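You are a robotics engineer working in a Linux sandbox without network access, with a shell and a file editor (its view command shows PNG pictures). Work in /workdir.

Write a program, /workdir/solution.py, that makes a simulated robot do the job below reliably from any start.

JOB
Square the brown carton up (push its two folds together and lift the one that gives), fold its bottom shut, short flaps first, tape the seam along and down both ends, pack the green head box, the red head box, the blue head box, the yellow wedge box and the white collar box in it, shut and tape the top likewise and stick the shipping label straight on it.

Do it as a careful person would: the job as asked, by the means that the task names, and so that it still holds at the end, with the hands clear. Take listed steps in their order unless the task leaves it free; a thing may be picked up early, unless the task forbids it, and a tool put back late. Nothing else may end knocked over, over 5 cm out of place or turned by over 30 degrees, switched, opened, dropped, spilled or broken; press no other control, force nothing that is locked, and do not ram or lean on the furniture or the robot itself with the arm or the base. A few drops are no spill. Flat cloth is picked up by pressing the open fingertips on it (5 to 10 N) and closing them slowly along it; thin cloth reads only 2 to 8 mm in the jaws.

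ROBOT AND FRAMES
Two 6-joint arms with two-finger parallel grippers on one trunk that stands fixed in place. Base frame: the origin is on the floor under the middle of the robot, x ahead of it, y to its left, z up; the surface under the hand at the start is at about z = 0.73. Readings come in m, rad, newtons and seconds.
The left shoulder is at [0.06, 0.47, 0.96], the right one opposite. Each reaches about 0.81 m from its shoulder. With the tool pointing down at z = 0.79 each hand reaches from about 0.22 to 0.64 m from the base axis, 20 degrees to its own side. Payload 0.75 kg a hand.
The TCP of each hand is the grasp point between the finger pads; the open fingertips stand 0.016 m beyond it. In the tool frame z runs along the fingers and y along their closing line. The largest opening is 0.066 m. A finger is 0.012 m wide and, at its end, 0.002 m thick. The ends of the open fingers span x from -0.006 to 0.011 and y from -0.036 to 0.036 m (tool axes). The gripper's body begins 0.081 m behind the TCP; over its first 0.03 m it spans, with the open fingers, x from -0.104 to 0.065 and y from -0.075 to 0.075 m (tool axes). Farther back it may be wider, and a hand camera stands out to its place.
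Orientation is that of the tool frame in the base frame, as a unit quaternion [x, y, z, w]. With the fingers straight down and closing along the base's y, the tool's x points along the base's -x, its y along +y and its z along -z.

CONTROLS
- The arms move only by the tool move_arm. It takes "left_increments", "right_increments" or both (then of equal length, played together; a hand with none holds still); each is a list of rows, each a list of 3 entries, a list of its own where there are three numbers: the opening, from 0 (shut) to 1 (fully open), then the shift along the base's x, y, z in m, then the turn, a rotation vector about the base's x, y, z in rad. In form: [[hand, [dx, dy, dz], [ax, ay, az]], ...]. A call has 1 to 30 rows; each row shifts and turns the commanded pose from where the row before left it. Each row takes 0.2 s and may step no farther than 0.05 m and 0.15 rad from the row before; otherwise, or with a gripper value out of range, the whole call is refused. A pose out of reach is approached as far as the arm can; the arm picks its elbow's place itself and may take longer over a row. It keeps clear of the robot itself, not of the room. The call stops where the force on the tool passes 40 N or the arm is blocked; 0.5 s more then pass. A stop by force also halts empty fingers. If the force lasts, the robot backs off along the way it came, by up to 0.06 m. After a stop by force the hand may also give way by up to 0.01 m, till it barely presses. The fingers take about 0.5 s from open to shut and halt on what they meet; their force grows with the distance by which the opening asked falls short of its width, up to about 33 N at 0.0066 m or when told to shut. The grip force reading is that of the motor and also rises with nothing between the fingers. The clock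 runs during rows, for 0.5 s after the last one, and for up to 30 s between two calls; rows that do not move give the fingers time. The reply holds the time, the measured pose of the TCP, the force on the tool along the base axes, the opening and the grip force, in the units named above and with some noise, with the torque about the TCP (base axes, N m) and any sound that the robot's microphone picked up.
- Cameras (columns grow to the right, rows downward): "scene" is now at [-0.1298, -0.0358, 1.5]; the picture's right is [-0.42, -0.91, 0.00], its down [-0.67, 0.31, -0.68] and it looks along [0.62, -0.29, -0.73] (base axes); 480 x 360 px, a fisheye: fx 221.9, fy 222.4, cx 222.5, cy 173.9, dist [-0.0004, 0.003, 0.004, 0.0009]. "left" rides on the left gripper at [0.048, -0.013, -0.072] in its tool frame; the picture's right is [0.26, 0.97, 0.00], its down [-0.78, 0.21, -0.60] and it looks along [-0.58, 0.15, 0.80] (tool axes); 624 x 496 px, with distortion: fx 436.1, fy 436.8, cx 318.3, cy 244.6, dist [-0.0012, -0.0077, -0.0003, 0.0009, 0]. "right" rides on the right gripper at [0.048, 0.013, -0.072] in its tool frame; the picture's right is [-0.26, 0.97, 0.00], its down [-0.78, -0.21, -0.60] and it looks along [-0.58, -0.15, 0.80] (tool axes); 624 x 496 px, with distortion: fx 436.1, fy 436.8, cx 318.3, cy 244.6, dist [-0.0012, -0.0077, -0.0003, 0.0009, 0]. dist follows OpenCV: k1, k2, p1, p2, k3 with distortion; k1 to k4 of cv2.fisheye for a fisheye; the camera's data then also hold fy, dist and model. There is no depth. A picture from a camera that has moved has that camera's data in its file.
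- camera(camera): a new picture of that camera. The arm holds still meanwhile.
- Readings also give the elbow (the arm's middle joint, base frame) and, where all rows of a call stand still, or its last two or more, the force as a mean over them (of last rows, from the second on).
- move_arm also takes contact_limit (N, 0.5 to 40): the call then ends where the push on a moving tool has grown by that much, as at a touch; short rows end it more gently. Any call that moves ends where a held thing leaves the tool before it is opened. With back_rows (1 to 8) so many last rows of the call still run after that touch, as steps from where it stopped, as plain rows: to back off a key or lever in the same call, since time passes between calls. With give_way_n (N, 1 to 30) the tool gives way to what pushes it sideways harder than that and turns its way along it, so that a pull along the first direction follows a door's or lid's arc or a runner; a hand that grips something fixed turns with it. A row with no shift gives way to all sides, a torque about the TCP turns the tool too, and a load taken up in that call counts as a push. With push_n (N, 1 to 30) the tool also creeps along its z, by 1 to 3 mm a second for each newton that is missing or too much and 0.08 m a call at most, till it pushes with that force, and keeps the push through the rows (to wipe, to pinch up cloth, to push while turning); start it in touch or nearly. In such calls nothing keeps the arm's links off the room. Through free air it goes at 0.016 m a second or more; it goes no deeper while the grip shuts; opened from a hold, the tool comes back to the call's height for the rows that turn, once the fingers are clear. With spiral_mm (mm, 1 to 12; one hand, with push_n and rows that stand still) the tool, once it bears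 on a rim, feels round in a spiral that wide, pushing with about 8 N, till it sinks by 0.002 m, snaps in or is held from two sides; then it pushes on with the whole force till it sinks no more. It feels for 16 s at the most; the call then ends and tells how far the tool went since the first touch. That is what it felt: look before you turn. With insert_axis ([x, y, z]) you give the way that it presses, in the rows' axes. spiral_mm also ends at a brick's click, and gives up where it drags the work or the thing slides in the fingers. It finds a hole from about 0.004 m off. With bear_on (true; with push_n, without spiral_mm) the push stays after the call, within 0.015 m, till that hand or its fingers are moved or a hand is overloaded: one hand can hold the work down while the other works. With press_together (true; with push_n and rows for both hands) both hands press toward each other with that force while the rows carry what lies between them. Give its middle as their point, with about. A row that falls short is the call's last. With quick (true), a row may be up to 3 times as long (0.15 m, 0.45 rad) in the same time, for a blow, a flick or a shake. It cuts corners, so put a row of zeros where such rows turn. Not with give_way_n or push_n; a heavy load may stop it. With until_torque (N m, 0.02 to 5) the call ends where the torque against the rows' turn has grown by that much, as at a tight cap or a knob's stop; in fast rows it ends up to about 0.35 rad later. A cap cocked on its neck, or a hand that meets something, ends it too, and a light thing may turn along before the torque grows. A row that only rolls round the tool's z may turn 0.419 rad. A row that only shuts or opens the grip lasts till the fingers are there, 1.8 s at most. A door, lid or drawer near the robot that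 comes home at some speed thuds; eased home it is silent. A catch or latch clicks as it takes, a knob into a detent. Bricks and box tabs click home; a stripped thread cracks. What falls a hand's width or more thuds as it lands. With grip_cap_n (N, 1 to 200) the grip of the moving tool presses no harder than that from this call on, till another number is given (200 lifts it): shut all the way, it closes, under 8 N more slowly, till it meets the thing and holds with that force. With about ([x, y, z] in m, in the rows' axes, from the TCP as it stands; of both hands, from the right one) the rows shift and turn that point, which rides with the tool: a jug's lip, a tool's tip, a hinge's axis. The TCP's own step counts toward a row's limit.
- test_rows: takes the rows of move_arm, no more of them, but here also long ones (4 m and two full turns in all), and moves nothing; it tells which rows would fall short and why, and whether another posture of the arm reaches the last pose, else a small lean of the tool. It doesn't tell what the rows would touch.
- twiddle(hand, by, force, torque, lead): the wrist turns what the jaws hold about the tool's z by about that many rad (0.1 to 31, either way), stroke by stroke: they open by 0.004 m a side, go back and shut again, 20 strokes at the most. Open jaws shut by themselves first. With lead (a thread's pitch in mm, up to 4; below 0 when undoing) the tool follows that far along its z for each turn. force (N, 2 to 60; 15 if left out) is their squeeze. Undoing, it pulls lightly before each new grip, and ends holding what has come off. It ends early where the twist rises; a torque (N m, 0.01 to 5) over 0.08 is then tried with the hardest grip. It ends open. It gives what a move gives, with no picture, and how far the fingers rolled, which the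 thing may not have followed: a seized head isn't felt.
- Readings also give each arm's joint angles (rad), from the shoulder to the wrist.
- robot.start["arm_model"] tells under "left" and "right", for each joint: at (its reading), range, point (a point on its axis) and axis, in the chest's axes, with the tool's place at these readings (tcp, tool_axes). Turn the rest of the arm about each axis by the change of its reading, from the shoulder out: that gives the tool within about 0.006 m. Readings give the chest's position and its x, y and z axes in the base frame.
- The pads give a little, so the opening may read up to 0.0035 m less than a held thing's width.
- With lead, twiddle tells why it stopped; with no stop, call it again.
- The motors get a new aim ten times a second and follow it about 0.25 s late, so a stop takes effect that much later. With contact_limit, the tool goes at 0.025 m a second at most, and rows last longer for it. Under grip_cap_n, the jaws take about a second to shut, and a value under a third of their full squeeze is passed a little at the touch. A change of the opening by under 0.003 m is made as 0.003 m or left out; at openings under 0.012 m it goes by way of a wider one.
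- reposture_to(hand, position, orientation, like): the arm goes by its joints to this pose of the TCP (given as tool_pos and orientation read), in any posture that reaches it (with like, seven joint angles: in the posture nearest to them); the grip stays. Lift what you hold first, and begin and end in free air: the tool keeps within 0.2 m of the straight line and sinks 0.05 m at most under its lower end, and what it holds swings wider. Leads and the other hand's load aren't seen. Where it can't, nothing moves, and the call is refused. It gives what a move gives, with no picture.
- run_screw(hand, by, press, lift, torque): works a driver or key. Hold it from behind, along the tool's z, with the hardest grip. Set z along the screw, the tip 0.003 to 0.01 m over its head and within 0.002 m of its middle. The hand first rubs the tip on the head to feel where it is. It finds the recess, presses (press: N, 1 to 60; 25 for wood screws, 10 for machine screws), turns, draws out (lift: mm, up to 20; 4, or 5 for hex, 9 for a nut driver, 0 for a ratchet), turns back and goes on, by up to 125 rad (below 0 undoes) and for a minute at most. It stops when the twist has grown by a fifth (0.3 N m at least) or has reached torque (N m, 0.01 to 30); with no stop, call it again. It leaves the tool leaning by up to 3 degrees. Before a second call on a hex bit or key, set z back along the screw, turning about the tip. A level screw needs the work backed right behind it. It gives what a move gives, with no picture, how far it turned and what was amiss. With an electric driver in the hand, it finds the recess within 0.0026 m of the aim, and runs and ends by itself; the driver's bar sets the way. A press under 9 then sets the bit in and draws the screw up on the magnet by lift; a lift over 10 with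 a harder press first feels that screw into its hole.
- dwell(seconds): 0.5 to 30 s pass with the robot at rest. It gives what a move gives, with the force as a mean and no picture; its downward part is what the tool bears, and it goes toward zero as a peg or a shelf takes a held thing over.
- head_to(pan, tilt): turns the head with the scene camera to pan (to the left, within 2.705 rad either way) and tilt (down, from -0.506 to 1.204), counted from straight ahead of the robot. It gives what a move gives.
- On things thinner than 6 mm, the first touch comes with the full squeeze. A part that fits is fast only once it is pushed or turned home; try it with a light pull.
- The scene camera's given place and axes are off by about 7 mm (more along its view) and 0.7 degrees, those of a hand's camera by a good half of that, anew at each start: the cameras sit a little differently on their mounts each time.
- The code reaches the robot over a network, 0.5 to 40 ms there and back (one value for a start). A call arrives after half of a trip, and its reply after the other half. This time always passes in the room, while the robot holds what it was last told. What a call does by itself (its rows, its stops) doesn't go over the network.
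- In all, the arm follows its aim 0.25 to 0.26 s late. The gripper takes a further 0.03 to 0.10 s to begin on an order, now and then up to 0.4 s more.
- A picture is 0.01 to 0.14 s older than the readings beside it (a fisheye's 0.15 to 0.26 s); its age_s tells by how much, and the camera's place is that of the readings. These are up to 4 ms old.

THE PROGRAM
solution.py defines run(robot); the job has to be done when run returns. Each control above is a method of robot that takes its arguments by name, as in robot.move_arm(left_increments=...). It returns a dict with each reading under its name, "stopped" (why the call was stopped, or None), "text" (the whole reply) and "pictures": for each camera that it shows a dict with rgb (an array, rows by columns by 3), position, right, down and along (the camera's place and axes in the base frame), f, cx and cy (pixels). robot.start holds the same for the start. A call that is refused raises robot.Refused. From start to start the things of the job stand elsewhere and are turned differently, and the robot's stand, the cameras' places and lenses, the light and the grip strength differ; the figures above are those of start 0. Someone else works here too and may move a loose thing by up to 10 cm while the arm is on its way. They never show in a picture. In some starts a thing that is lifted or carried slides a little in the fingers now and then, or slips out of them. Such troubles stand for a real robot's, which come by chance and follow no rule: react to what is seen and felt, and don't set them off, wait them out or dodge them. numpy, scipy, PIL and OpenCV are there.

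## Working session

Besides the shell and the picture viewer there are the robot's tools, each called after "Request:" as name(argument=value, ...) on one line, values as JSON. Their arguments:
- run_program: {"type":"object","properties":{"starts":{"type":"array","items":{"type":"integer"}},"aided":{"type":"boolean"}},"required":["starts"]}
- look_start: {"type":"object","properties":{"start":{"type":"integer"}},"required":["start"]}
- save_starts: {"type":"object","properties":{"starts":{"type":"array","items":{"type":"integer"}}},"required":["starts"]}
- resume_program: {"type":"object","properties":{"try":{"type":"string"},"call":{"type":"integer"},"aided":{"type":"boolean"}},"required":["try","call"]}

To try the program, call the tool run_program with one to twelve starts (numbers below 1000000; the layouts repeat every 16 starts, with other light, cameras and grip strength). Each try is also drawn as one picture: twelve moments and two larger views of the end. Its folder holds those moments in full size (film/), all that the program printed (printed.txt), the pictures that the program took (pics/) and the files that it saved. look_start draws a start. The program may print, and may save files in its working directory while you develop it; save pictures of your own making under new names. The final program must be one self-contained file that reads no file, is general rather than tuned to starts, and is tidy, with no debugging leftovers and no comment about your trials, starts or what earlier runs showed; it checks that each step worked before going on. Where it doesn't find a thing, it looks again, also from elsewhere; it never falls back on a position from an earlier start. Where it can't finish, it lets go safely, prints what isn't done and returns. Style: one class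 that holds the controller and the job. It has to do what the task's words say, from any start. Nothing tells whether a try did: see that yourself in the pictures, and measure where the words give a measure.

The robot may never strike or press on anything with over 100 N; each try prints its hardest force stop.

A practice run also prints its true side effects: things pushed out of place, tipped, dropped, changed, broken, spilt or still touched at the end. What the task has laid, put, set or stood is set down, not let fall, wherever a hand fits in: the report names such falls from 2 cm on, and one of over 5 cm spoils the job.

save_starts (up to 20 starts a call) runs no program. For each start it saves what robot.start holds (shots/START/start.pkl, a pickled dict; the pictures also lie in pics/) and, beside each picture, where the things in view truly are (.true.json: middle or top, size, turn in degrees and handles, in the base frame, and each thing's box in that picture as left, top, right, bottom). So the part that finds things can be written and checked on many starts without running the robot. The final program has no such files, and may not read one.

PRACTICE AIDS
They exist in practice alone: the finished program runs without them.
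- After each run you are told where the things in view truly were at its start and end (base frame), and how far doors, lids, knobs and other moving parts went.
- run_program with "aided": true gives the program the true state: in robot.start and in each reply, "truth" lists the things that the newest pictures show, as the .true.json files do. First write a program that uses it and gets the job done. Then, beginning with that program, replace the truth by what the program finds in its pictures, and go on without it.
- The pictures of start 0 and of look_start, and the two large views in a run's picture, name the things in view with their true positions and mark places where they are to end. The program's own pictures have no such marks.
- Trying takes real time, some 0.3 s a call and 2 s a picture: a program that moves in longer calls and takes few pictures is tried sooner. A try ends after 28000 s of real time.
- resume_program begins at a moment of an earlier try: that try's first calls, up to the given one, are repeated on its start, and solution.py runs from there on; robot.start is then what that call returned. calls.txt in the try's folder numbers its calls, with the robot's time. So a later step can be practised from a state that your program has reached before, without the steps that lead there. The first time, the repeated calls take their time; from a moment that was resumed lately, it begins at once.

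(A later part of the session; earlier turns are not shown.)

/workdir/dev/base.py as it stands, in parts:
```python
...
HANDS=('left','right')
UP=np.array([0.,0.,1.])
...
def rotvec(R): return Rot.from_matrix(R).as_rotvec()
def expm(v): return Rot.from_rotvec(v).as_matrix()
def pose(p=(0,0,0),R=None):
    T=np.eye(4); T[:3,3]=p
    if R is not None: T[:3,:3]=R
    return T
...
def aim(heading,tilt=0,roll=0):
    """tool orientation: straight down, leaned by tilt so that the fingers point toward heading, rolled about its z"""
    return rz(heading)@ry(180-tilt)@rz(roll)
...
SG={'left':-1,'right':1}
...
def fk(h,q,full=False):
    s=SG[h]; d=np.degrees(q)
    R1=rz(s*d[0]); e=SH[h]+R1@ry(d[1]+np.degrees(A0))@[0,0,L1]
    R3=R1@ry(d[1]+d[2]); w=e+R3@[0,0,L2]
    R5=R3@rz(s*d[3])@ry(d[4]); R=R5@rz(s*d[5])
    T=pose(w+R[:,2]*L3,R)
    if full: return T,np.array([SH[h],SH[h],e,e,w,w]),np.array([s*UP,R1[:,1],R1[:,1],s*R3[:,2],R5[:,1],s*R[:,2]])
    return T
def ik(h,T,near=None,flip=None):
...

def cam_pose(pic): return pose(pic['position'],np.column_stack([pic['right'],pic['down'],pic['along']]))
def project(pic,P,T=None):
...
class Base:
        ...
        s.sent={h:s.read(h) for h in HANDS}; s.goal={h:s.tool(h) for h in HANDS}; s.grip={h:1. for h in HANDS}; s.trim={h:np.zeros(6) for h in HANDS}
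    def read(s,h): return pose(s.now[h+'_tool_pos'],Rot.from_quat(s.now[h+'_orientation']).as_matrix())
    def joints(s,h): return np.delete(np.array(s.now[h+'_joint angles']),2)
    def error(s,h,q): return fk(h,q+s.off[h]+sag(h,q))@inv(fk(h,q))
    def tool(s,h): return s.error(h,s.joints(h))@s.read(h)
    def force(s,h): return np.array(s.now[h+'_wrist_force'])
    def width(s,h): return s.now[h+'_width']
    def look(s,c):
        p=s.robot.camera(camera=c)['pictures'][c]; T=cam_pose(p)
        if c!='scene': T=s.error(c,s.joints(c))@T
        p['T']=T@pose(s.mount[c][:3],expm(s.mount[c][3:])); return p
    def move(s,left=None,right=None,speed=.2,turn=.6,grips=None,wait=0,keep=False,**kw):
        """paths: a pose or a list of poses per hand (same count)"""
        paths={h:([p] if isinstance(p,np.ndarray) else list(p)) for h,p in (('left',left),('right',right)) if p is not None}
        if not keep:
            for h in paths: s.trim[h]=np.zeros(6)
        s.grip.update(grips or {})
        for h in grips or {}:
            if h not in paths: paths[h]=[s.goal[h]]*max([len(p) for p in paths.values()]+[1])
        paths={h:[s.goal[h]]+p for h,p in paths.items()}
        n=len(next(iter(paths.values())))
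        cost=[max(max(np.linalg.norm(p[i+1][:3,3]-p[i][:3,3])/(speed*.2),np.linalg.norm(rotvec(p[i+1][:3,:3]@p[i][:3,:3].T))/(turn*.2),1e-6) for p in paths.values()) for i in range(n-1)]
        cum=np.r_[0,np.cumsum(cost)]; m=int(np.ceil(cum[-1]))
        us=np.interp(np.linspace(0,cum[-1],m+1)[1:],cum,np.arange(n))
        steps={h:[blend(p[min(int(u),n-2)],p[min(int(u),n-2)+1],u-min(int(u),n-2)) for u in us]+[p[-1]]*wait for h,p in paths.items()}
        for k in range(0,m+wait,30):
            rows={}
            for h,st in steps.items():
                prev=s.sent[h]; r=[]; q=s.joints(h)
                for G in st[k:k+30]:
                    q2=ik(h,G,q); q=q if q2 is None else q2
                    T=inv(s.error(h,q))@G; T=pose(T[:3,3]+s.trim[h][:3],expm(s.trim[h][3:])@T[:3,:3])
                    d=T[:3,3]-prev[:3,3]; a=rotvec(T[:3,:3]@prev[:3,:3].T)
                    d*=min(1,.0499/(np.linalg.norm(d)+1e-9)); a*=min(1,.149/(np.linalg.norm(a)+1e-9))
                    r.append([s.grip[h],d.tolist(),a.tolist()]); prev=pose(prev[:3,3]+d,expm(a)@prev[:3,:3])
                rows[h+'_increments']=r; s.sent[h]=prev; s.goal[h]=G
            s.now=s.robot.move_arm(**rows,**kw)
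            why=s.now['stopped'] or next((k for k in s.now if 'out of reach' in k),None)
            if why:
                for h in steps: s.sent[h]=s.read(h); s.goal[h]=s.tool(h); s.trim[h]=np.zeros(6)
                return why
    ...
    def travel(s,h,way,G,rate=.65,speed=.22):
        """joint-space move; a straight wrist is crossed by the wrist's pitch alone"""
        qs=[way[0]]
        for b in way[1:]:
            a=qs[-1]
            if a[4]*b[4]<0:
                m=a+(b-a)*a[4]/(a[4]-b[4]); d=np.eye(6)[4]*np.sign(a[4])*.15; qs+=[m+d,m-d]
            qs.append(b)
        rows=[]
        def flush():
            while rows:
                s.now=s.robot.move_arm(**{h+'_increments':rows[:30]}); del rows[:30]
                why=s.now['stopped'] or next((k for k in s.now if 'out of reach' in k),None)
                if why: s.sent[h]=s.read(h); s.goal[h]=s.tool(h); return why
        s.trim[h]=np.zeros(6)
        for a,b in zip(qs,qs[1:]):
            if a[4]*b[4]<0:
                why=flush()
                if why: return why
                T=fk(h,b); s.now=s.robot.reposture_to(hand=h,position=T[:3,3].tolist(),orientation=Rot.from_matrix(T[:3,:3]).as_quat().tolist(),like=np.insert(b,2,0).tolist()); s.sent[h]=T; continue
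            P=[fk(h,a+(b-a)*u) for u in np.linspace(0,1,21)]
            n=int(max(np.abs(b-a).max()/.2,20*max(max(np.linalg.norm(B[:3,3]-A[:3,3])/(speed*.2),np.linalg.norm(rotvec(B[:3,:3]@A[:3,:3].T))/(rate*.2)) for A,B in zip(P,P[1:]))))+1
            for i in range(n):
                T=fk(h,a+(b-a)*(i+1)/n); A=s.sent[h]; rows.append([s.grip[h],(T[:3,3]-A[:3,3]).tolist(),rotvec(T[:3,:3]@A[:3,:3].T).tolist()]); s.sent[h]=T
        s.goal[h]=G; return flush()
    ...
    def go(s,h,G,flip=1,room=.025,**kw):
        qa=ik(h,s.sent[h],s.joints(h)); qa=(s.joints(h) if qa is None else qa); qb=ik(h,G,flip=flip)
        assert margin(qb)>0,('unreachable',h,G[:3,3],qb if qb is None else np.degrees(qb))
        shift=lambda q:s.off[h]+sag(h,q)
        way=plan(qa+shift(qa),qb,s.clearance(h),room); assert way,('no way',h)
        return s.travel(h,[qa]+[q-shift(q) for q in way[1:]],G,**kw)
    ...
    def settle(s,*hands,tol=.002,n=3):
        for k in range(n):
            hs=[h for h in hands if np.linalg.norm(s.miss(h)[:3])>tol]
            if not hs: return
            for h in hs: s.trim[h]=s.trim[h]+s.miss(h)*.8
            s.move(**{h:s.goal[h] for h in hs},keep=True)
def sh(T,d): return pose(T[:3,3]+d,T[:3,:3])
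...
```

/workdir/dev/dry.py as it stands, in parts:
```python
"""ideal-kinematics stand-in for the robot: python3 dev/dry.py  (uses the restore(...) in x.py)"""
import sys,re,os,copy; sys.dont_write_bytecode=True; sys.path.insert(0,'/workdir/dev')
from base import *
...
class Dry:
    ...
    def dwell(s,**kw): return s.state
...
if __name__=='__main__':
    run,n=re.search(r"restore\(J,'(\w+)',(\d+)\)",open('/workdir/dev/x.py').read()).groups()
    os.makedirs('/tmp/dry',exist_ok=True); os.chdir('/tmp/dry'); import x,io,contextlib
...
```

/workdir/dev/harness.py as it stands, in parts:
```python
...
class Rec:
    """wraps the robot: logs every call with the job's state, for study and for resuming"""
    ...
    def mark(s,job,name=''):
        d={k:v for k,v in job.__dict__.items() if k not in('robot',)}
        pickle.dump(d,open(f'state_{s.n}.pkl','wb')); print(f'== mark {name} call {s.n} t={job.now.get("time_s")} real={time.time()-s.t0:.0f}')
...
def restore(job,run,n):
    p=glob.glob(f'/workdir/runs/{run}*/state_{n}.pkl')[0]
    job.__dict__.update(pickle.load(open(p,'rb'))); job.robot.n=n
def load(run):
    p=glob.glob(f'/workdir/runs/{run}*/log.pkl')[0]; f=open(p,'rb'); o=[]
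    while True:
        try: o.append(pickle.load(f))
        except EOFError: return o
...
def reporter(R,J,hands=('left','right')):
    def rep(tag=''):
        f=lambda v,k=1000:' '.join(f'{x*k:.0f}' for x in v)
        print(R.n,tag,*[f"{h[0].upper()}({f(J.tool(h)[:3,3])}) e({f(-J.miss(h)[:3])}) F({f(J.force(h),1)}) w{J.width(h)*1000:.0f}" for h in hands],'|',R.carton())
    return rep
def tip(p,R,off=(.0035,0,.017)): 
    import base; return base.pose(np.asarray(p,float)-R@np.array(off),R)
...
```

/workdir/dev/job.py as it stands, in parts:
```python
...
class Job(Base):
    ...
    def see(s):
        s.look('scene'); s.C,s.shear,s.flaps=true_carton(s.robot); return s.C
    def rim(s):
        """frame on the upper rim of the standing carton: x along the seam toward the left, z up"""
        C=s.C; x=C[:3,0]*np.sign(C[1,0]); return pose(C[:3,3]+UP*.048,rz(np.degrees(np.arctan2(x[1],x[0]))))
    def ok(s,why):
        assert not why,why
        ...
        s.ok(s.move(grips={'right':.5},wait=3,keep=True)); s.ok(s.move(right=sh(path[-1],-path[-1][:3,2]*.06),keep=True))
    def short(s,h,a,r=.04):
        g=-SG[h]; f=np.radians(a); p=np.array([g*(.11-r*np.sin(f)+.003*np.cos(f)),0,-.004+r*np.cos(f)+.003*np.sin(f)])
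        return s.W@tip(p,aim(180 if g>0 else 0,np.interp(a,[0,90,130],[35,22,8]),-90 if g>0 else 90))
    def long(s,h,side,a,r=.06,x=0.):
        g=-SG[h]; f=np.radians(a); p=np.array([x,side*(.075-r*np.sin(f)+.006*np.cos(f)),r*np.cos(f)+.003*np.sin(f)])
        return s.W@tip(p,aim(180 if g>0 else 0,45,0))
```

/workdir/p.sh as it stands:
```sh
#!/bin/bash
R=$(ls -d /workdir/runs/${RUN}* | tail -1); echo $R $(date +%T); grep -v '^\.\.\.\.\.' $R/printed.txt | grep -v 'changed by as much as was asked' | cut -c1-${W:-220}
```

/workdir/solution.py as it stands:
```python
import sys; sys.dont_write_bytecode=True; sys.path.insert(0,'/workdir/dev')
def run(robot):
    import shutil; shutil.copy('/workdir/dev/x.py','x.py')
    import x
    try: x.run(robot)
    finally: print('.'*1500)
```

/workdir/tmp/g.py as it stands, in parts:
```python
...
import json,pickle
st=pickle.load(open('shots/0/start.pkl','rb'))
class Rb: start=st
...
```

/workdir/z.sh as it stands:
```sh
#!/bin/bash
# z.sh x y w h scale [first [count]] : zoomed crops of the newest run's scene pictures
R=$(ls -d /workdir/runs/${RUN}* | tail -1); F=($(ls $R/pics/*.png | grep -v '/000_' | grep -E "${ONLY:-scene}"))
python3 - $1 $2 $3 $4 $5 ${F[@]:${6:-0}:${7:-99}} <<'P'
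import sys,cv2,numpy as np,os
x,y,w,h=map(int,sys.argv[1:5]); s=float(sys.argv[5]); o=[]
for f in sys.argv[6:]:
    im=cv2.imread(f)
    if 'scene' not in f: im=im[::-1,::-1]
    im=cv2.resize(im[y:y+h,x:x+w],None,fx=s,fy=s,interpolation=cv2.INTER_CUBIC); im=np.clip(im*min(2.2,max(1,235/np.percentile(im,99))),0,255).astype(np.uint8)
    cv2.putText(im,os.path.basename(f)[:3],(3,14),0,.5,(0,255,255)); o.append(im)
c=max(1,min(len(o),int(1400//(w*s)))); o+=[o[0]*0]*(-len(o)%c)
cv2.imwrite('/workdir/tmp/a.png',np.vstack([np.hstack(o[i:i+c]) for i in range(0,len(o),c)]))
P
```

View /workdir/tmp/a.png

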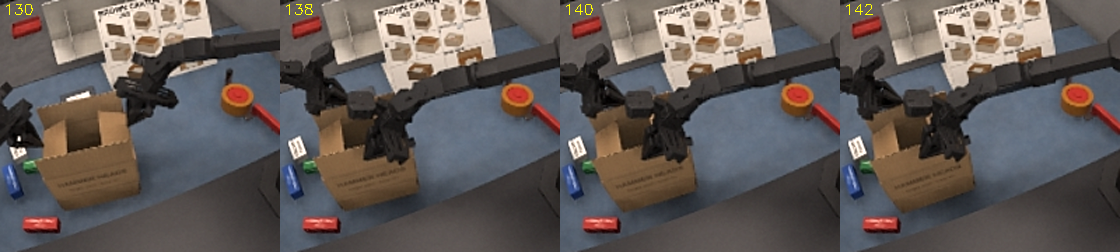

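```bash
cd /workdir; cat > dev/stub.py <<'E'
import sys; sys.dont_write_bytecode=True; sys.path.insert(0,'/workdir/dev')
def run(robot):
    import shutil,traceback; shutil.copy('/workdir/dev/x.py','x.py')
    import x
    try: x.run(robot)
    except Exception as e: print('FAILED',repr(e)[:300],[f'{f.name}:{f.lineno}' for f in traceback.extract_tb(e.__traceback__)][1:])
    finally: print(' '*1500+'.')
E
cp dev/stub.py solution.py; sed -i "s/grep -v '^\\\\.\\\\.\\\\.\\\\.\\\\.'/grep -v '^          '/" p.sh; cat p.sh
python3 - <<'E'
s=open('/workdir/dev/job.py').read()
a=s.index('    def short'); b=s.index('    def long')
s=s[:a]+'''    def short(s,h,a,r=.03,out=0):
        g=-SG[h]; f=np.radians(a); p=np.array([g*(.112-r*np.sin(f)+.004*np.cos(f)+out),0,-.004+r*np.cos(f)+.003*np.sin(f)])
        return s.W@tip(p,aim(180 if g>0 else 0,np.interp(a,[0,90,130],[35,20,0]),-90 if g>0 else 90))
'''+s[b:]
open('/workdir/dev/job.py','w').write(s)
E
cat > dev/x.py <<'E'
from job import *
def run(robot):
    R=Rec(robot); J=Job(R); restore(J,'026',102); rep=Job.rep=staticmethod(reporter(R,J)); J.see(); J.W=J.rim()
    both=lambda A,**k:{h:[J.short(h,a,**k) for a in A] for h in HANDS}
    J.ok(J.move(**both([20,35,45]),speed=.08,keep=True)); J.settle(*HANDS); 
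    J.ok(J.move(**both(range(50,141,10)),speed=.06,keep=True,wait=1)); J.look('scene'); rep(140)
    for out in (0,.005,.01,.015):
        J.ok(J.move(**both([150],out=out),speed=.03,keep=True,wait=1)); J.look('scene'); rep(out)
    R.mark(J)
    J.ok(J.move(**both(range(150,9,-10)),speed=.08,keep=True,wait=2)); J.see(); rep('free'); R.mark(J)
E
python3 dev/dry.py
```

```text
#!/bin/bash
R=$(ls -d /workdir/runs/${RUN}* | tail -1); echo $R $(date +%T); grep -v '^          ' $R/printed.txt | grep -v 'changed by as much as was asked' | cut -c1-${W:-220}
dry ok
```

Request:
resume_program(try="runs/026_start0", call=102, aided=true)

```text
start 0: the program ran to its end; ended at 237 s after 15 calls; force stops 0; side effects: none; picture: runs/027_start0/film.png
truly, at the start (base frame, m): brown carton middle [0.355, -0.14, 0.732], turned -90.0 degrees; green head box middle [0.464, 0.138, 0.745], turned -101.0 degrees; brown carton inside top [0.313, -0.14, 0.808], turned -90.0 degrees; red head box middle [0.269, 0.167, 0.746], turned -108.0 degrees; blue head box middle [0.437, 0.229, 0.747], turned -171.0 degrees; yellow wedge box middle [0.625, 0.069, 0.745], turned 177.0 degrees; white collar box middle [0.55, 0.196, 0.744], turned 10.0 degrees; shipping label middle [0.585, -0.045, 0.805], turned -90.0 degrees; brown carton left wall middle [0.355, -0.105, 0.738], turned to 2.0 degrees (shut 90.0, open 0.0); brown carton left bottom flap middle [0.273, -0.105, 0.738], turned to 0.0 degrees (shut 90.0, open 0.0); brown carton front bottom flap middle [0.269, -0.14, 0.732], turned to 0.0 degrees (shut 90.0, open 0.0); brown carton left top flap middle [0.437, -0.105, 0.738], turned to 0.0 degrees (shut 90.0, open 0.0); brown carton back bottom flap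 middle [0.269, -0.29, 0.741], turned to 0.0 degrees (shut 90.0, open 0.0); brown carton back wall middle [0.355, -0.29, 0.741], turned to 178.0 degrees (shut 90.0, open 0.0); brown carton front top flap middle [0.441, -0.14, 0.732], turned to 0.0 degrees (shut 90.0, open 0.0); brown carton back top flap middle [0.441, -0.29, 0.741], turned to 0.0 degrees (shut 90.0, open 0.0)
truly, at the end (base frame, m): brown carton middle [0.28, -0.01, 0.854], turned -97.0 degrees; green head box middle [0.464, 0.138, 0.745], turned -101.0 degrees; brown carton inside top [0.356, -0.02, 0.896], turned -97.0 degrees; red head box middle [0.269, 0.167, 0.746], turned -108.0 degrees; blue head box middle [0.437, 0.229, 0.747], turned -171.0 degrees; white collar box middle [0.55, 0.196, 0.744], turned 10.0 degrees; shipping label middle [0.585, -0.045, 0.805], turned -90.0 degrees; brown carton left bottom flap middle [0.364, 0.051, 0.903], turned to 82.2 degrees (shut 90.0, open 0.0); brown carton right bottom flap middle [0.349, -0.097, 0.903], turned to 83.2 degrees (shut 90.0, open 0.0); brown carton left wall middle [0.37, 0.088, 0.854], turned to 87.4 degrees (shut 90.0, open 0.0); brown carton right wall middle [0.342, -0.134, 0.854], turned to 87.4 degrees (shut 90.0, open 0.0); brown carton back bottom flap middle [0.433, -0.036, 0.94], turned to -1.3 degrees (shut 90.0, open 0.0); brown carton front bottom flap middle [0.28, -0.01, 0.94], turned to -0.1 degrees (shut 90.0, open 0.0); brown carton back wall middle [0.432, -0.036, 0.854], turned to 92.6 degrees (shut 90.0, open 0.0); brown carton left top flap middle [0.37, 0.088, 0.772], turned to -0.0 degrees (shut 90.0, open 0.0); brown carton right top flap middle [0.342, -0.134, 0.772], turned to -0.0 degrees (shut 90.0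, open 0.0)
truly, parts that move: brown carton left wall turns from 90 (shut) to 0 (open) degrees: 2 at the start, 2 to 87.5 on the way, 87.4 at the end; brown carton left bottom flap turns from 90 (shut) to 0 (open) degrees: 0 at the start, 0 to 152.9 on the way, 82.2 at the end; brown carton front bottom flap turns from 90 (shut) to 0 (open) degrees: 0 at the start, -0.1 to 0.3 on the way, -0.1 at the end; brown carton left top flap turns from 90 (shut) to 0 (open) degrees: 0 at the start, 0 to 0 on the way, -0 at the end; brown carton back bottom flap turns from 90 (shut) to 0 (open) degrees: 0 at the start, -1.4 to 0 on the way, -1.3 at the end; brown carton back wall turns from 90 (shut) to 0 (open) degrees: 178 at the start, 92.5 to 178 on the way, 92.6 at the end; brown carton front top flap turns from 90 (shut) to 0 (open) degrees: 0 at the start, 0 to 0 on the way, 0 at the end; brown carton back top flap turns from 90 (shut) to 0 (open) degrees: 0 at the start, 0 to 1 on the way, 1 at the end
107 140 L(375 61 900) e(0 -3 6) F(-2 3 4) w0 R(353 -110 900) e(1 4 6) F(-2 -2 4) w0 | C(359 -24 854) x(13 99 0) z(0 -0 -100) sh87.4 rb123 lb120
109 0 L(375 62 896) e(-0 -6 6) F(2 -3 6) w0 R(353 -110 898) e(2 8 8) F(1 2 6) w0 | C(359 -24 854) x(13 99 -0) z(-0 -0 -100) sh87.4 rb126 lb127
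111 0.005 L(373 64 890) e(-3 -9 -0) F(2 -6 3) w0 R(351 -113 892) e(0 9 1) F(5 5 4) w0 | C(358 -24 854) x(13 99 -0) z(0 -0 -100) sh87.4 rb139 lb138
113 0.01 L(370 67 888) e(-6 -11 -3) F(4 -8 4) w0 R(348 -116 889) e(-1 11 -1) F(4 9 1) w0 | C(356 -24 854) x(13 99 -0) z(-0 -0 -100) sh87.2 rb146 lb145
115 0.015 L(368 70 885) e(-10 -13 -5) F(4 -9 2) w0 R(345 -120 889) e(-4 13 -1) F(4 9 0) w0 | C(353 -24 854) x(12 99 -0) z(0 -0 -100) sh87.1 rb151 lb153
== mark  call 115 t=234.9 real=21
117 free L(379 90 934) e(0 -4 -9) F(4 -4 -1) w0 R(347 -138 939) e(-0 6 -4) F(2 2 -1) w0 | C(356 -23 854) x(12 99 -0) z(-0 -0 -100) sh87.4 rb83 lb82
== mark  call 117 t=237.5 real=26
                                                                                                                                                                                                                                                                                                                                                                                                                                                                                                                                                                                                                                                                                                                                                                                                                                                                                                                                                                                                                                                                                                                                                                                                                                                                                                                                                                                                                                                                                                                                                            .
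```

```bash
cd /workdir; ./p.sh
```

```text
/workdir/runs/027_start0 10:51:23
107 140 L(375 61 900) e(0 -3 6) F(-2 3 4) w0 R(353 -110 900) e(1 4 6) F(-2 -2 4) w0 | C(359 -24 854) x(13 99 0) z(0 -0 -100) sh87.4 rb123 lb120
109 0 L(375 62 896) e(-0 -6 6) F(2 -3 6) w0 R(353 -110 898) e(2 8 8) F(1 2 6) w0 | C(359 -24 854) x(13 99 -0) z(-0 -0 -100) sh87.4 rb126 lb127
111 0.005 L(373 64 890) e(-3 -9 -0) F(2 -6 3) w0 R(351 -113 892) e(0 9 1) F(5 5 4) w0 | C(358 -24 854) x(13 99 -0) z(0 -0 -100) sh87.4 rb139 lb138
113 0.01 L(370 67 888) e(-6 -11 -3) F(4 -8 4) w0 R(348 -116 889) e(-1 11 -1) F(4 9 1) w0 | C(356 -24 854) x(13 99 -0) z(-0 -0 -100) sh87.2 rb146 lb145
115 0.015 L(368 70 885) e(-10 -13 -5) F(4 -9 2) w0 R(345 -120 889) e(-4 13 -1) F(4 9 0) w0 | C(353 -24 854) x(12 99 -0) z(0 -0 -100) sh87.1 rb151 lb153
== mark  call 115 t=234.9 real=21
117 free L(379 90 934) e(0 -4 -9) F(4 -4 -1) w0 R(347 -138 939) e(-0 6 -4) F(2 2 -1) w0 | C(356 -23 854) x(12 99 -0) z(-0 -0 -100) sh87.4 rb83 lb82
== mark  call 117 t=237.5 real=26
```

```bash
cd /workdir; cat > dev/x.py <<'E'
from job import *
def run(robot):
    R=Rec(robot); J=Job(R); restore(J,'027',115); rep=Job.rep=staticmethod(reporter(R,J))
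    both=lambda A,**k:{h:[J.short(h,a,**k) for a in A] for h in HANDS}
    R.dwell(seconds=20)
    J.ok(J.move(**both(range(150,9,-10)),speed=.08,keep=True,wait=2)); J.see(); rep('free'); R.mark(J)
    J.W=J.rim(); S={'left':-1,'right':1}
    for h in HANDS: J.ok(J.go(h,sh(J.long(h,S[h],-20),UP*.04)))
    J.ok(J.move(**{h:J.long(h,S[h],-15) for h in HANDS})); J.settle(*HANDS); R.mark(J)
    for A in ((0,15,30),(45,60),(75,90,95),(100,)):
        J.ok(J.move(**{h:[J.long(h,S[h],b,.055) for b in A] for h in HANDS},speed=.04,keep=True,wait=1)); J.look('scene'); rep(A[-1])
    R.mark(J); R.dwell(seconds=30)
    J.ok(J.move(**{h:[J.long(h,S[h],b,.055) for b in range(90,9,-10)] for h in HANDS},speed=.06,keep=True,wait=1)); J.see(); rep('free'); R.mark(J)
E
python3 dev/dry.py
```

```text
dry ok
```

Request:
resume_program(try="runs/027_start0", call=115, aided=true)

```text
start 0: the program ran to its end; ended at 308 s after 19 calls; force stops 0; side effects: none; picture: runs/028_start0/film.png
truly, at the start (base frame, m): brown carton middle [0.355, -0.14, 0.732], turned -90.0 degrees; green head box middle [0.464, 0.138, 0.745], turned -101.0 degrees; brown carton inside top [0.313, -0.14, 0.808], turned -90.0 degrees; red head box middle [0.269, 0.167, 0.746], turned -108.0 degrees; blue head box middle [0.437, 0.229, 0.747], turned -171.0 degrees; yellow wedge box middle [0.625, 0.069, 0.745], turned 177.0 degrees; white collar box middle [0.55, 0.196, 0.744], turned 10.0 degrees; shipping label middle [0.585, -0.045, 0.805], turned -90.0 degrees; brown carton left wall middle [0.355, -0.105, 0.738], turned to 2.0 degrees (shut 90.0, open 0.0); brown carton left bottom flap middle [0.273, -0.105, 0.738], turned to 0.0 degrees (shut 90.0, open 0.0);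 brown carton front bottom flap middle [0.269, -0.14, 0.732], turned to 0.0 degrees (shut 90.0, open 0.0); brown carton left top flap middle [0.437, -0.105, 0.738], turned to 0.0 degrees (shut 90.0, open 0.0); brown carton back bottom flap middle [0.269, -0.29, 0.741], turned to 0.0 degrees (shut 90.0, open 0.0); brown carton back wall middle [0.355, -0.29, 0.741], turned to 178.0 degrees (shut 90.0, open 0.0); brown carton front top flap middle [0.441, -0.14, 0.732], turned to 0.0 degrees (shut 90.0, open 0.0); brown carton back top flap middle [0.441, -0.29, 0.741], turned to 0.0 degrees (shut 90.0, open 0.0)
truly, at the end (base frame, m): brown carton middle [0.26, -0.016, 0.854], turned -91.0 degrees; green head box middle [0.464, 0.138, 0.745], turned -101.0 degrees; red head box middle [0.269, 0.167, 0.746], turned -108.0 degrees; blue head box middle [0.437, 0.229, 0.747], turned -171.0 degrees; yellow wedge box middle [0.625, 0.069, 0.745], turned 177.0 degrees; white collar box middle [0.55, 0.196, 0.744], turned 10.0 degrees; brown carton front bottom flap middle [0.29, -0.016, 0.925], turned to 53.4 degrees (shut 90.0, open 0.0); brown carton back bottom flap middle [0.393, -0.024, 0.935], turned to 31.9 degrees (shut 90.0, open 0.0); brown carton right bottom flap middle [0.337, -0.094, 0.896], turned to 94.0 degrees (shut 90.0, open 0.0); brown carton left bottom flap middle [0.336, 0.054, 0.895], turned to 95.3 degrees (shut 90.0, open 0.0); brown carton back wall middle [0.413, -0.024, 0.854], turned to 92.6 degrees (shut 90.0, open 0.0); brown carton right wall middle [0.335, -0.132, 0.854], turned to 87.4 degrees (shut 90.0, open 0.0); brown carton left wall middle [0.338, 0.092, 0.854], turned to 87.4 degrees (shut 90.0, open 0.0); brown carton front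 top flap middle [0.261, -0.016, 0.768], turned to 1.5 degrees (shut 90.0, open 0.0); brown carton back top flap middle [0.413, -0.024, 0.768], turned to -0.3 degrees (shut 90.0, open 0.0); brown carton right top flap middle [0.335, -0.132, 0.772], turned to -0.0 degrees (shut 90.0, open 0.0)
truly, parts that move: brown carton left wall turns from 90 (shut) to 0 (open) degrees: 2 at the start, 2 to 87.4 on the way, 87.4 at the end; brown carton left bottom flap turns from 90 (shut) to 0 (open) degrees: 0 at the start, 0 to 155.4 on the way, 95.3 at the end; brown carton front bottom flap turns from 90 (shut) to 0 (open) degrees: 0 at the start, -0.1 to 90.6 on the way, 53.4 at the end; brown carton left top flap turns from 90 (shut) to 0 (open) degrees: 0 at the start, 0 to 0 on the way, -0 at the end; brown carton back bottom flap turns from 90 (shut) to 0 (open) degrees: 0 at the start, -1.3 to 57.1 on the way, 31.9 at the end; brown carton back wall turns from 90 (shut) to 0 (open) degrees: 178 at the start, 92.6 to 178 on the way, 92.6 at the end; brown carton front top flap turns from 90 (shut) to 0 (open) degrees: 0 at the start, -1.5 to 6.5 on the way, 1.5 at the end; brown carton back top flap turns from 90 (shut) to 0 (open) degrees: 0 at the start, -2.5 to 2.9 on the way, -0.3 at the end
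 C(356 -24 854) x(12 99 -0) z(0 -0 -100) sh87.4 rb102 lb102
== mark  call 118 t=258.4 real=57
== mark  call 123 t=269.0 real=71
125 30 L(426 -10 974) e(16 11 8) F(9 -4 1) w0 R(290 -23 964) e(-13 4 -2) F(-6 -3 4) w0 | C(354 -18 854) x(4 100 0) z(0 0 -100) sh87.4 fb26 rb100 bb15 lb101
127 60 L(403 -9 963) e(16 9 17) F(8 -3 4) w0 R(307 -21 949) e(-17 9 3) F(-7 -2 6) w0 | C(357 -18 854) x(4 100 0) z(-0 0 -100) sh87.4 fb48 rb100 bb36 bt3 lb101
129 95 L(386 -13 943) e(9 4 29) F(5 -1 6) w0 R(336 -27 921) e(1 4 7) F(-1 1 7) w0 | C(346 -18 854) x(4 100 -0) z(0 -0 -100) sh87.4 fb91 ft6 rb100 bb57 bt-2 lb101
131 100 L(386 -14 943) e(10 3 33) F(4 1 7) w0 R(337 -27 921) e(2 4 11) F(-1 0 10) w0 | C(347 -18 854) x(4 100 -0) z(0 -0 -100) sh87.4 fb91 ft6 rb100 bb57 bt-2 lb101
== mark  call 131 t=275.2 real=88
134 free L(418 -25 985) e(-10 -2 14) F(-4 4 -0) w0 R(287 -24 961) e(4 0 -11) F(2 3 -1) w0 | C(336 -20 854) x(1 100 -0) z(0 -0 -100) sh87.4 fb53 rb94 bb32 lb95
== mark  call 134 t=308.1 real=144
                                                                                                                                                                                                                                                                                                                                                                                                                                                                                                                                                                                                                                                                                                                                                                                                                                                                                                                                                                                                                                                                                                                                                                                                                                                                                                                                                                                                                                                          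                                                                                                  .
```

```bash
cd /workdir; ./z.sh 100 100 200 180 1.15 1
```

```text
(no output)
```

View /workdir/tmp/a.png

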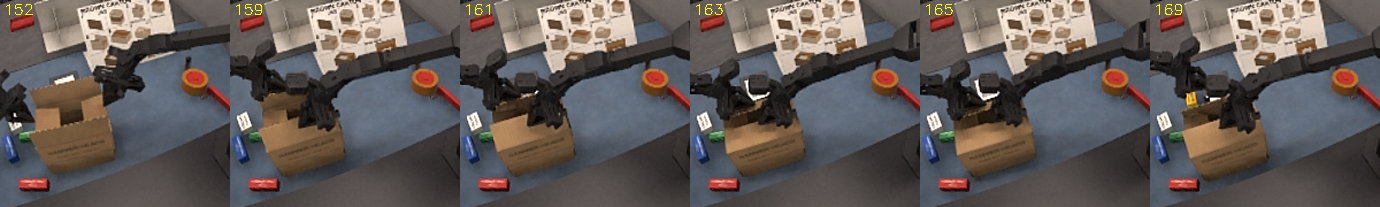

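```bash
cd /workdir; cat > tmp/st.py <<'E'
import sys,re; sys.path.insert(0,'dev')
from job import *
D={h:[] for h in HANDS}
for run in ['017','020','021','022','023','025','026','027','028','016']:
    src=open(glob.glob(f'runs/{run}*/x.py')[0]).read(); m=re.search(r"restore\(J,'(\w+)',(\d+)\)",src)
    L=load(run)
    if m: sent=pickle.load(open(glob.glob(f'runs/{m[1]}*/state_{m[2]}.pkl')[0],'rb'))['sent']
    else:
        st=pickle.load(open('shots/0/start.pkl','rb')); sent={h:pose(st[h+'_tool_pos'],Rot.from_quat(st[h+'_orientation']).as_matrix()) for h in HANDS}
    for n,name,kw,r in L:
        if name=='reposture_to': sent[kw['hand']]=pose(kw['position'],Rot.from_quat(kw['orientation']).as_matrix())
        if name!='move_arm': continue
        bad=r['stopped'] or any('out of reach' in k for k in r)
        for h in HANDS:
            rows=kw.get(h+'_increments')
            if not rows: continue
            for g,d,a in rows: sent[h]=pose(sent[h][:3,3]+d,expm(a)@sent[h][:3,:3])
            if bad: sent[h]=pose(r[h+'_tool_pos'],Rot.from_quat(r[h+'_orientation']).as_matrix()); continue
            q=np.delete(r[h+'_joint angles'],2); Tm=pose(r[h+'_tool_pos'],Rot.from_quat(r[h+'_orientation']).as_matrix()); qm=ik(h,Tm,q); qc=ik(h,sent[h],q)
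            if qc is None or qm is None: continue
            T,pts,ax=fk(h,q,True); F=np.array(r[h+'_wrist_force']); M=np.array(r[h+'_torque'])
            tau=np.array([ax[j]@(np.cross(T[:3,3]-pts[j],F)+M) for j in range(6)])
            D[h].append((int(run),n,*(qm-qc),*tau))
import matplotlib; matplotlib.use('Agg'); import matplotlib.pyplot as plt
f,A=plt.subplots(2,3,figsize=(13,7))
for h in HANDS:
    d=np.array(D[h])
    for j in range(6): A.flat[j].plot(np.degrees(d[:,2+j]),d[:,8+j],'.',ms=4); A.flat[j].grid(1); A.flat[j].set_title(f'joint {j+1}')
plt.tight_layout(); plt.savefig('tmp/a.png',dpi=80)
E
python3 tmp/st.py
```

```text
Traceback (most recent call last):
  File "/workdir/tmp/st.py", line 24, in <module>
    import matplotlib; matplotlib.use('Agg'); import matplotlib.pyplot as plt
    ^^^^^^^^^^^^^^^^^
ModuleNotFoundError: No module named 'matplotlib'
```

View /workdir/tmp/a.png

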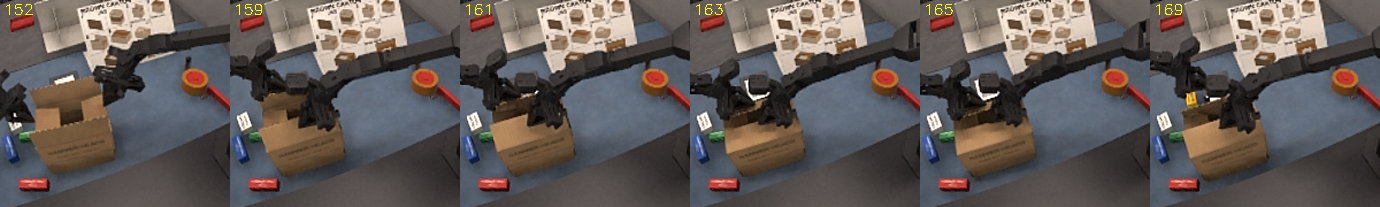

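```bash
cd /workdir; cat > dev/plot.py <<'E'
import numpy as np,cv2
def panel(series,title='',w=420,h=300,line=False):
    im=np.full((h,w,3),255,np.uint8); A=np.vstack([np.column_stack(s) for s in series]); lo,hi=A.min(0),A.max(0); d=(hi-lo)*.05+1e-9; lo,hi=lo-d,hi+d
    px=lambda p:(int(40+(p[0]-lo[0])/(hi[0]-lo[0])*(w-45)),int(h-20-(p[1]-lo[1])/(hi[1]-lo[1])*(h-35)))
    for k in (0,1):
        st=10**np.floor(np.log10((hi[k]-lo[k])/3)); st*=next(m for m in (1,2,5,10) if (hi[k]-lo[k])/(st*m)<8)
        for v in np.arange(np.ceil(lo[k]/st)*st,hi[k],st):
            a,b=lo.copy(),hi.copy(); a[k]=b[k]=v; cv2.line(im,px(a),px(b),(220,220,220)); cv2.putText(im,f'{round(v,6):g}',(px(a)[0]-10,h-5) if k==0 else (0,px(a)[1]+4),0,.35,(0,0,0))
    for s,c in zip(series,[(255,0,0),(0,0,255),(0,150,0),(0,0,0),(200,0,200),(0,160,220)]):
        P=[px(p) for p in np.column_stack(s)]
        for p in P: cv2.circle(im,p,2,c,-1)
        if line: cv2.polylines(im,[np.array(P)],False,c)
    cv2.putText(im,title,(45,12),0,.45,(0,0,0)); return im
def save(ims,cols=3,path='/workdir/tmp/a.png'):
    ims=ims+[ims[0]*0+255]*(-len(ims)%cols); cv2.imwrite(path,np.vstack([np.hstack(ims[i:i+cols]) for i in range(0,len(ims),cols)]))
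E
python3 - <<'E'
s=open('/workdir/tmp/st.py').read(); s=s[:s.index('import matplotlib')]+'''import plot
plot.save([plot.panel([(np.degrees(np.array(D[h])[:,2+j]),np.array(D[h])[:,8+j]) for h in HANDS],f'joint {j+1}') for j in range(6)])
for j in range(6):
    d=np.vstack([D[h] for h in HANDS]); print(j,np.polyfit(d[:,2+j],d[:,8+j],1))
'''
open('/workdir/tmp/st.py','w').write(s)
E
python3 tmp/st.py
```

```text
0 [70.292  -0.0877]
1 [30.4226 -1.1463]
2 [20.7075 -0.0561]
3 [11.0931  0.0194]
4 [ 8.3473 -0.227 ]
5 [ 0.8613 -0.0054]
```

View /workdir/tmp/a.png

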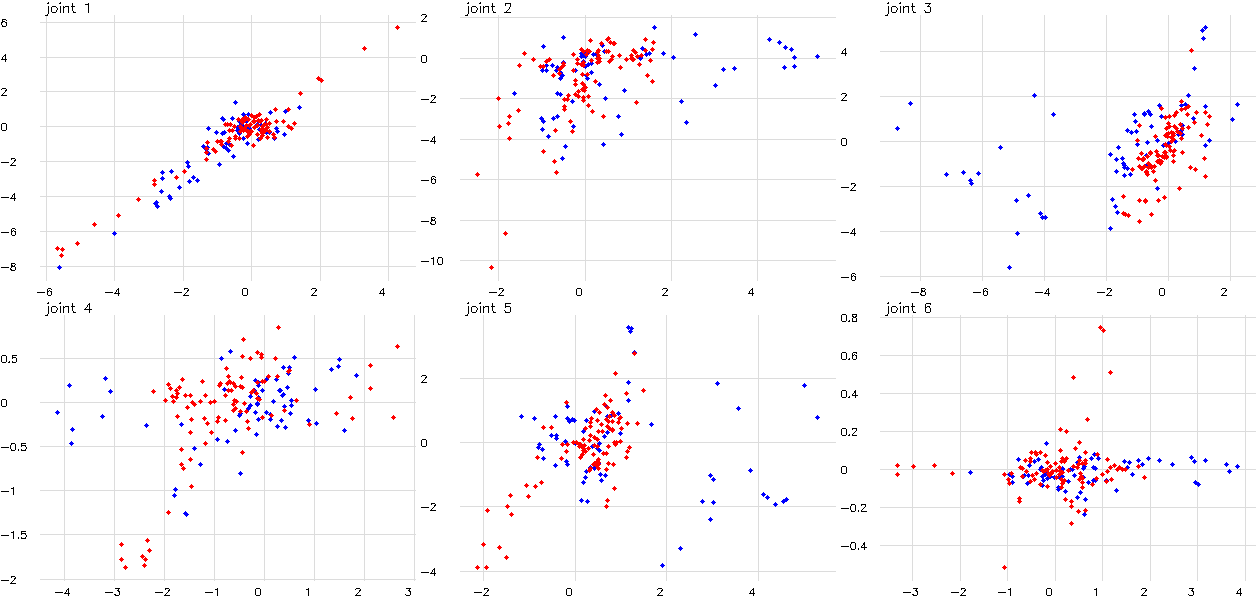

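```bash
cd /workdir; cat >> tmp/st.py <<'E'
for h in HANDS:
    for d in D[h]:
        if np.abs(np.degrees(d[3:7])).max()>2.6: print(h,d[:2],np.degrees(d[2:8]).round(1),np.round(d[8:],1))
L=load('028')
for n,name,kw,r in L:
    if n==128: print(r['text'])
E
python3 tmp/st.py | tail -n +7 | cut -c1-200
```

```text
left (21, 57) [-0.1  2.6 -4.3 -0.5  3.1 -0.9] [-0.1  1.2  2.  -0.1  1.8 -0. ]
left (21, 59) [ 0.7  1.8 -1.5 -3.1  0.5  2.5] [-0.3  0.3 -1.   0.1 -0.7  0. ]
left (22, 49) [-0.9  0.1 -1.3 -3.2  1.7  3.6] [ 0.5 -0.7  0.5 -0.2  0.5  0. ]
left (22, 51) [-1.  -0.2 -1.2 -4.1  0.6  3.8] [-0.3 -0.6  0.4 -0.1  0.2  0. ]
left (22, 52) [-0.8  0.  -1.1 -3.9  1.   3. ] [ 0.4  0.2  1.2 -0.5  0.3 -0.1]
left (22, 53) [-0.8  0.1 -1.9 -3.9  0.5  3.7] [-0.3 -0.3 -0.6  0.2 -0.  -0. ]
left (22, 54) [-0.9  0.1 -1.7 -3.2  0.5  3.2] [-0.4 -0.2 -0.8  0.3 -0.2  0. ]
left (22, 55) [-1.3  0.  -1.1 -3.8  0.7  3. ] [-0.1 -0.4  0.9 -0.3  0.3 -0.1]
left (26, 103) [-0.6  4.8 -8.8  0.4  5.3  2.9] [0.5 0.  0.6 0.1 0.8 0.1]
left (26, 105) [-0.5  4.8 -6.6 -0.5  4.4  2.2] [-1.7  0.4 -1.4 -0.1 -1.9  0. ]
left (26, 106) [-0.7  4.6 -6.4 -0.2  4.5  2. ] [-1.4 -0.5 -1.9  0.1 -1.8  0.1]
left (26, 107) [-0.7  4.3 -5.4 -0.1  3.8  1.5] [-1.   1.  -0.3 -0.2 -0.9  0. ]
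left (26, 108) [-2.4  3.5 -4.9 -0.6  3.   1.1] [-4.  -0.5 -2.6 -0.3 -2.4 -0.1]
left (26, 110) [-4.   3.  -4.9 -0.7  2.3  0.6] [-6.1 -1.3 -4.1 -0.4 -3.3 -0.2]
left (26, 112) [-5.6  2.4 -5.1 -0.9  1.9  0.6] [-8.1 -3.2 -5.6 -0.4 -3.8 -0.2]
left (28, 119) [-0.5  4.5 -8.3  0.2  5.   2.9] [1.4 0.8 1.7 0.  1.8 0. ]
left (28, 121) [-0.7  5.4 -7.2 -0.1  4.6  1.8] [-1.2  0.1 -1.4  0.1 -1.8  0. ]
left (28, 122) [-0.8  4.9 -6.4 -0.1  4.1  1.6] [-1.  -0.4 -1.7  0.2 -1.6  0. ]
left (28, 123) [-0.8  4.7 -6.1 -0.3  4.2  1.8] [-1.1  0.5 -1.4  0.1 -1.7  0. ]
left (28, 124) [-2.6  3.2 -4.5 -0.3  3.   0.8] [-2.6 -0.5 -2.4 -0.  -1.9 -0.1]
left (28, 126) [-2.6  2.2 -4.1 -0.2  2.8  0.8] [-3.  -2.1 -3.2  0.3 -1.8  0. ]
left (28, 128) [-1.9  0.9 -4.  -0.7  3.   1.5] [-2.  -3.8 -3.4  0.6 -1.1  0. ]
left (28, 130) [-1.8  0.4 -4.1 -0.9  3.   1.6] [-2.3 -4.2 -3.4  0.5 -1.  -0. ]
left (28, 133) [-0.1  2.1 -3.7  0.   3.6  0.6] [ 0.7  0.   1.2 -0.1  1.   0. ]
right (17, 11) [-5.7  0.3 -0.3 -2.9 -1.5  0.3] [-7.  -0.2 -1.  -1.6 -3.6 -0.3]
right (17, 13) [-5.6  0.3 -0.5 -2.9 -1.9  0.5] [-7.4 -0.2 -1.1 -1.8 -3.9 -0.2]
right (17, 14) [-5.1  0.1 -0.2 -2.8 -1.7  0.6] [-6.7 -0.1 -0.6 -1.9 -3.3 -0.2]
right (16, 23) [ 0.1 -2.   1.2  2.7 -0.7  1. ] [-1.1 -2.  -0.8  0.6 -1.2  0.7]
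time_s: 274.2
left_tool_pos: [0.3862, -0.0143, 0.9459]
left_orientation: [0.683, 0.611, -0.286, 0.28]
left_wrist_force: [4.6, -0.7, 6.4]
left_torque: [-0.03, -0.01, 0.03]
left_width: 0.0
left_grip_force: 23.1
left_joint angles: [0.789, 0.508, 0.0, 1.443, 0.883, 0.791, -1.41]
left_elbow: [0.1989, 0.3301, 1.193]
right_tool_pos: [0.3406, -0.0262, 0.9231]
right_orientation: [-0.577, 0.715, 0.272, 0.287]
right_wrist_force: [-0.9, 1.0, 6.9]
right_torque: [0.0, -0.05, 0.01]
right_width: 0.0
right_grip_force: 23.6
right_joint angles: [0.853, 0.311, 0.0, 1.848, 1.038, 0.483, -1.33]
right_elbow: [0.1582, -0.3581, 1.2272]
left joints allow a turn about the tool's z of: [1.571, -4.363]
right joints allow a turn about the tool's z of: [4.363, -1.745]
chest position: [-0.0002, 0.0001, 0.9598]
chest axes: [[1.0, 0.0, 0.0001], [0.0, 1.0, 0.0], [-0.0001, 0.0, 1.0]]
head pan, tilt: [-0.435, 0.824]
```

```bash
cd /workdir; cat > tmp/st2.py <<'E'
import sys,re; sys.path.insert(0,'dev')
from job import *
def track(run,h):
    src=open(glob.glob(f'runs/{run}*/x.py')[0]).read(); m=re.search(r"restore\(J,'(\w+)',(\d+)\)",src)
    sent=pickle.load(open(glob.glob(f'runs/{m[1]}*/state_{m[2]}.pkl')[0],'rb'))['sent'][h]; t=0
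    for n,name,kw,r in load(run):
        rows=kw.get(h+'_increments') or []
        for g,d,a in rows: sent=pose(sent[:3,3]+d,expm(a)@sent[:3,:3])
        if name=='camera': continue
        Tm=pose(r[h+'_tool_pos'],Rot.from_quat(r[h+'_orientation']).as_matrix())
        print(n,len(rows),f"{r['time_s']-t:.1f}",(Tm[:3,3]*1000).round(),((Tm[:3,3]-sent[:3,3])*1000).round(),np.degrees(rotvec(Tm[:3,:3]@sent[:3,:3].T)).round(1),r[h+'_wrist_force'],np.degrees(np.delete(r[h+'_joint angles'],2)).round(), [k for k in r if not k.startswith(('left_','right_','chest','head','time','text','stopped','pict','truth','left joints','right joints'))]); t=r['time_s']
track('028','left')
E
python3 tmp/st2.py
```

```text
116 0 255.8 [368.  71. 888.] [ -7. -12.   1.] [-0.8  0.2 -1.5] [1.2, -6.8, 0.0] [52. 34. 73.  1. 72. 43.] []
117 10 2.6 [379.  89. 936.] [ 2. -5. -3.] [-0.1  0.6  0.1] [3.1, -3.3, -0.2] [39. 20. 94. 36. 54. 14.] []
119 19 4.7 [ 462.  -31. 1014.] [ 5. -3. -0.] [ 0.4  2.  -0.6] [-7.1, 5.3, -2.0] [ 40.  47.  36.  39.  74. -60.] []
120 0 3.7 [ 462.  -31. 1014.] [ 5. -3. -0.] [ 0.4  1.9 -0.9] [-4.9, 4.5, -1.0] [ 40.  47.  36.  39.  74. -60.] []
121 1 0.8 [461. -30. 960.] [  9.  -2. -16.] [ 1.2  2.6 -1. ] [7.4, -6.1, -0.1] [ 40.  47.  46.  41.  67. -66.] []
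122 1 0.7 [455. -29. 975.] [  9.  -3. -14.] [ 1.   2.4 -0.9] [6.4, -5.7, 0.9] [ 41.  43.  52.  41.  63. -68.] []
123 1 0.7 [453. -26. 976.] [ 10.  -2. -14.] [ 1.2  2.5 -0.7] [7.5, -6.6, -0.4] [ 41.  42.  53.  41.  63. -68.] []
124 7 1.9 [426. -12. 976.] [25.  8. -6.] [0.5 1.3 1. ] [9.2, -4.5, 1.4] [ 42.  33.  69.  44.  55. -72.] []
126 5 1.6 [404. -10. 966.] [25.  6.  3.] [-0.3  0.9  1.2] [8.2, -2.8, 3.8] [ 44.  30.  77.  47.  50. -76.] []
128 6 1.7 [386. -14. 946.] [18.  1. 15.] [-1.   0.5  0.5] [4.6, -0.7, 6.4] [ 45.  29.  83.  51.  45. -81.] []
130 2 1.0 [387. -15. 946.] [19.  0. 19.] [-1.3  0.   0.5] [4.3, 0.7, 7.3] [ 45.  29.  83.  51.  45. -82.] []
132 0 30.5 [386. -15. 945.] [18.  0. 19.] [-1.6  0.2  0.7] [3.6, 1.6, 8.6] [ 45.  29.  83.  52.  45. -82.] []
133 9 2.4 [418. -26. 988.] [-1. -4.  0.] [ 0.4  1.4 -1.9] [-4.4, 4.0, -0.4] [ 43.  35.  64.  43.  58. -71.] []
```

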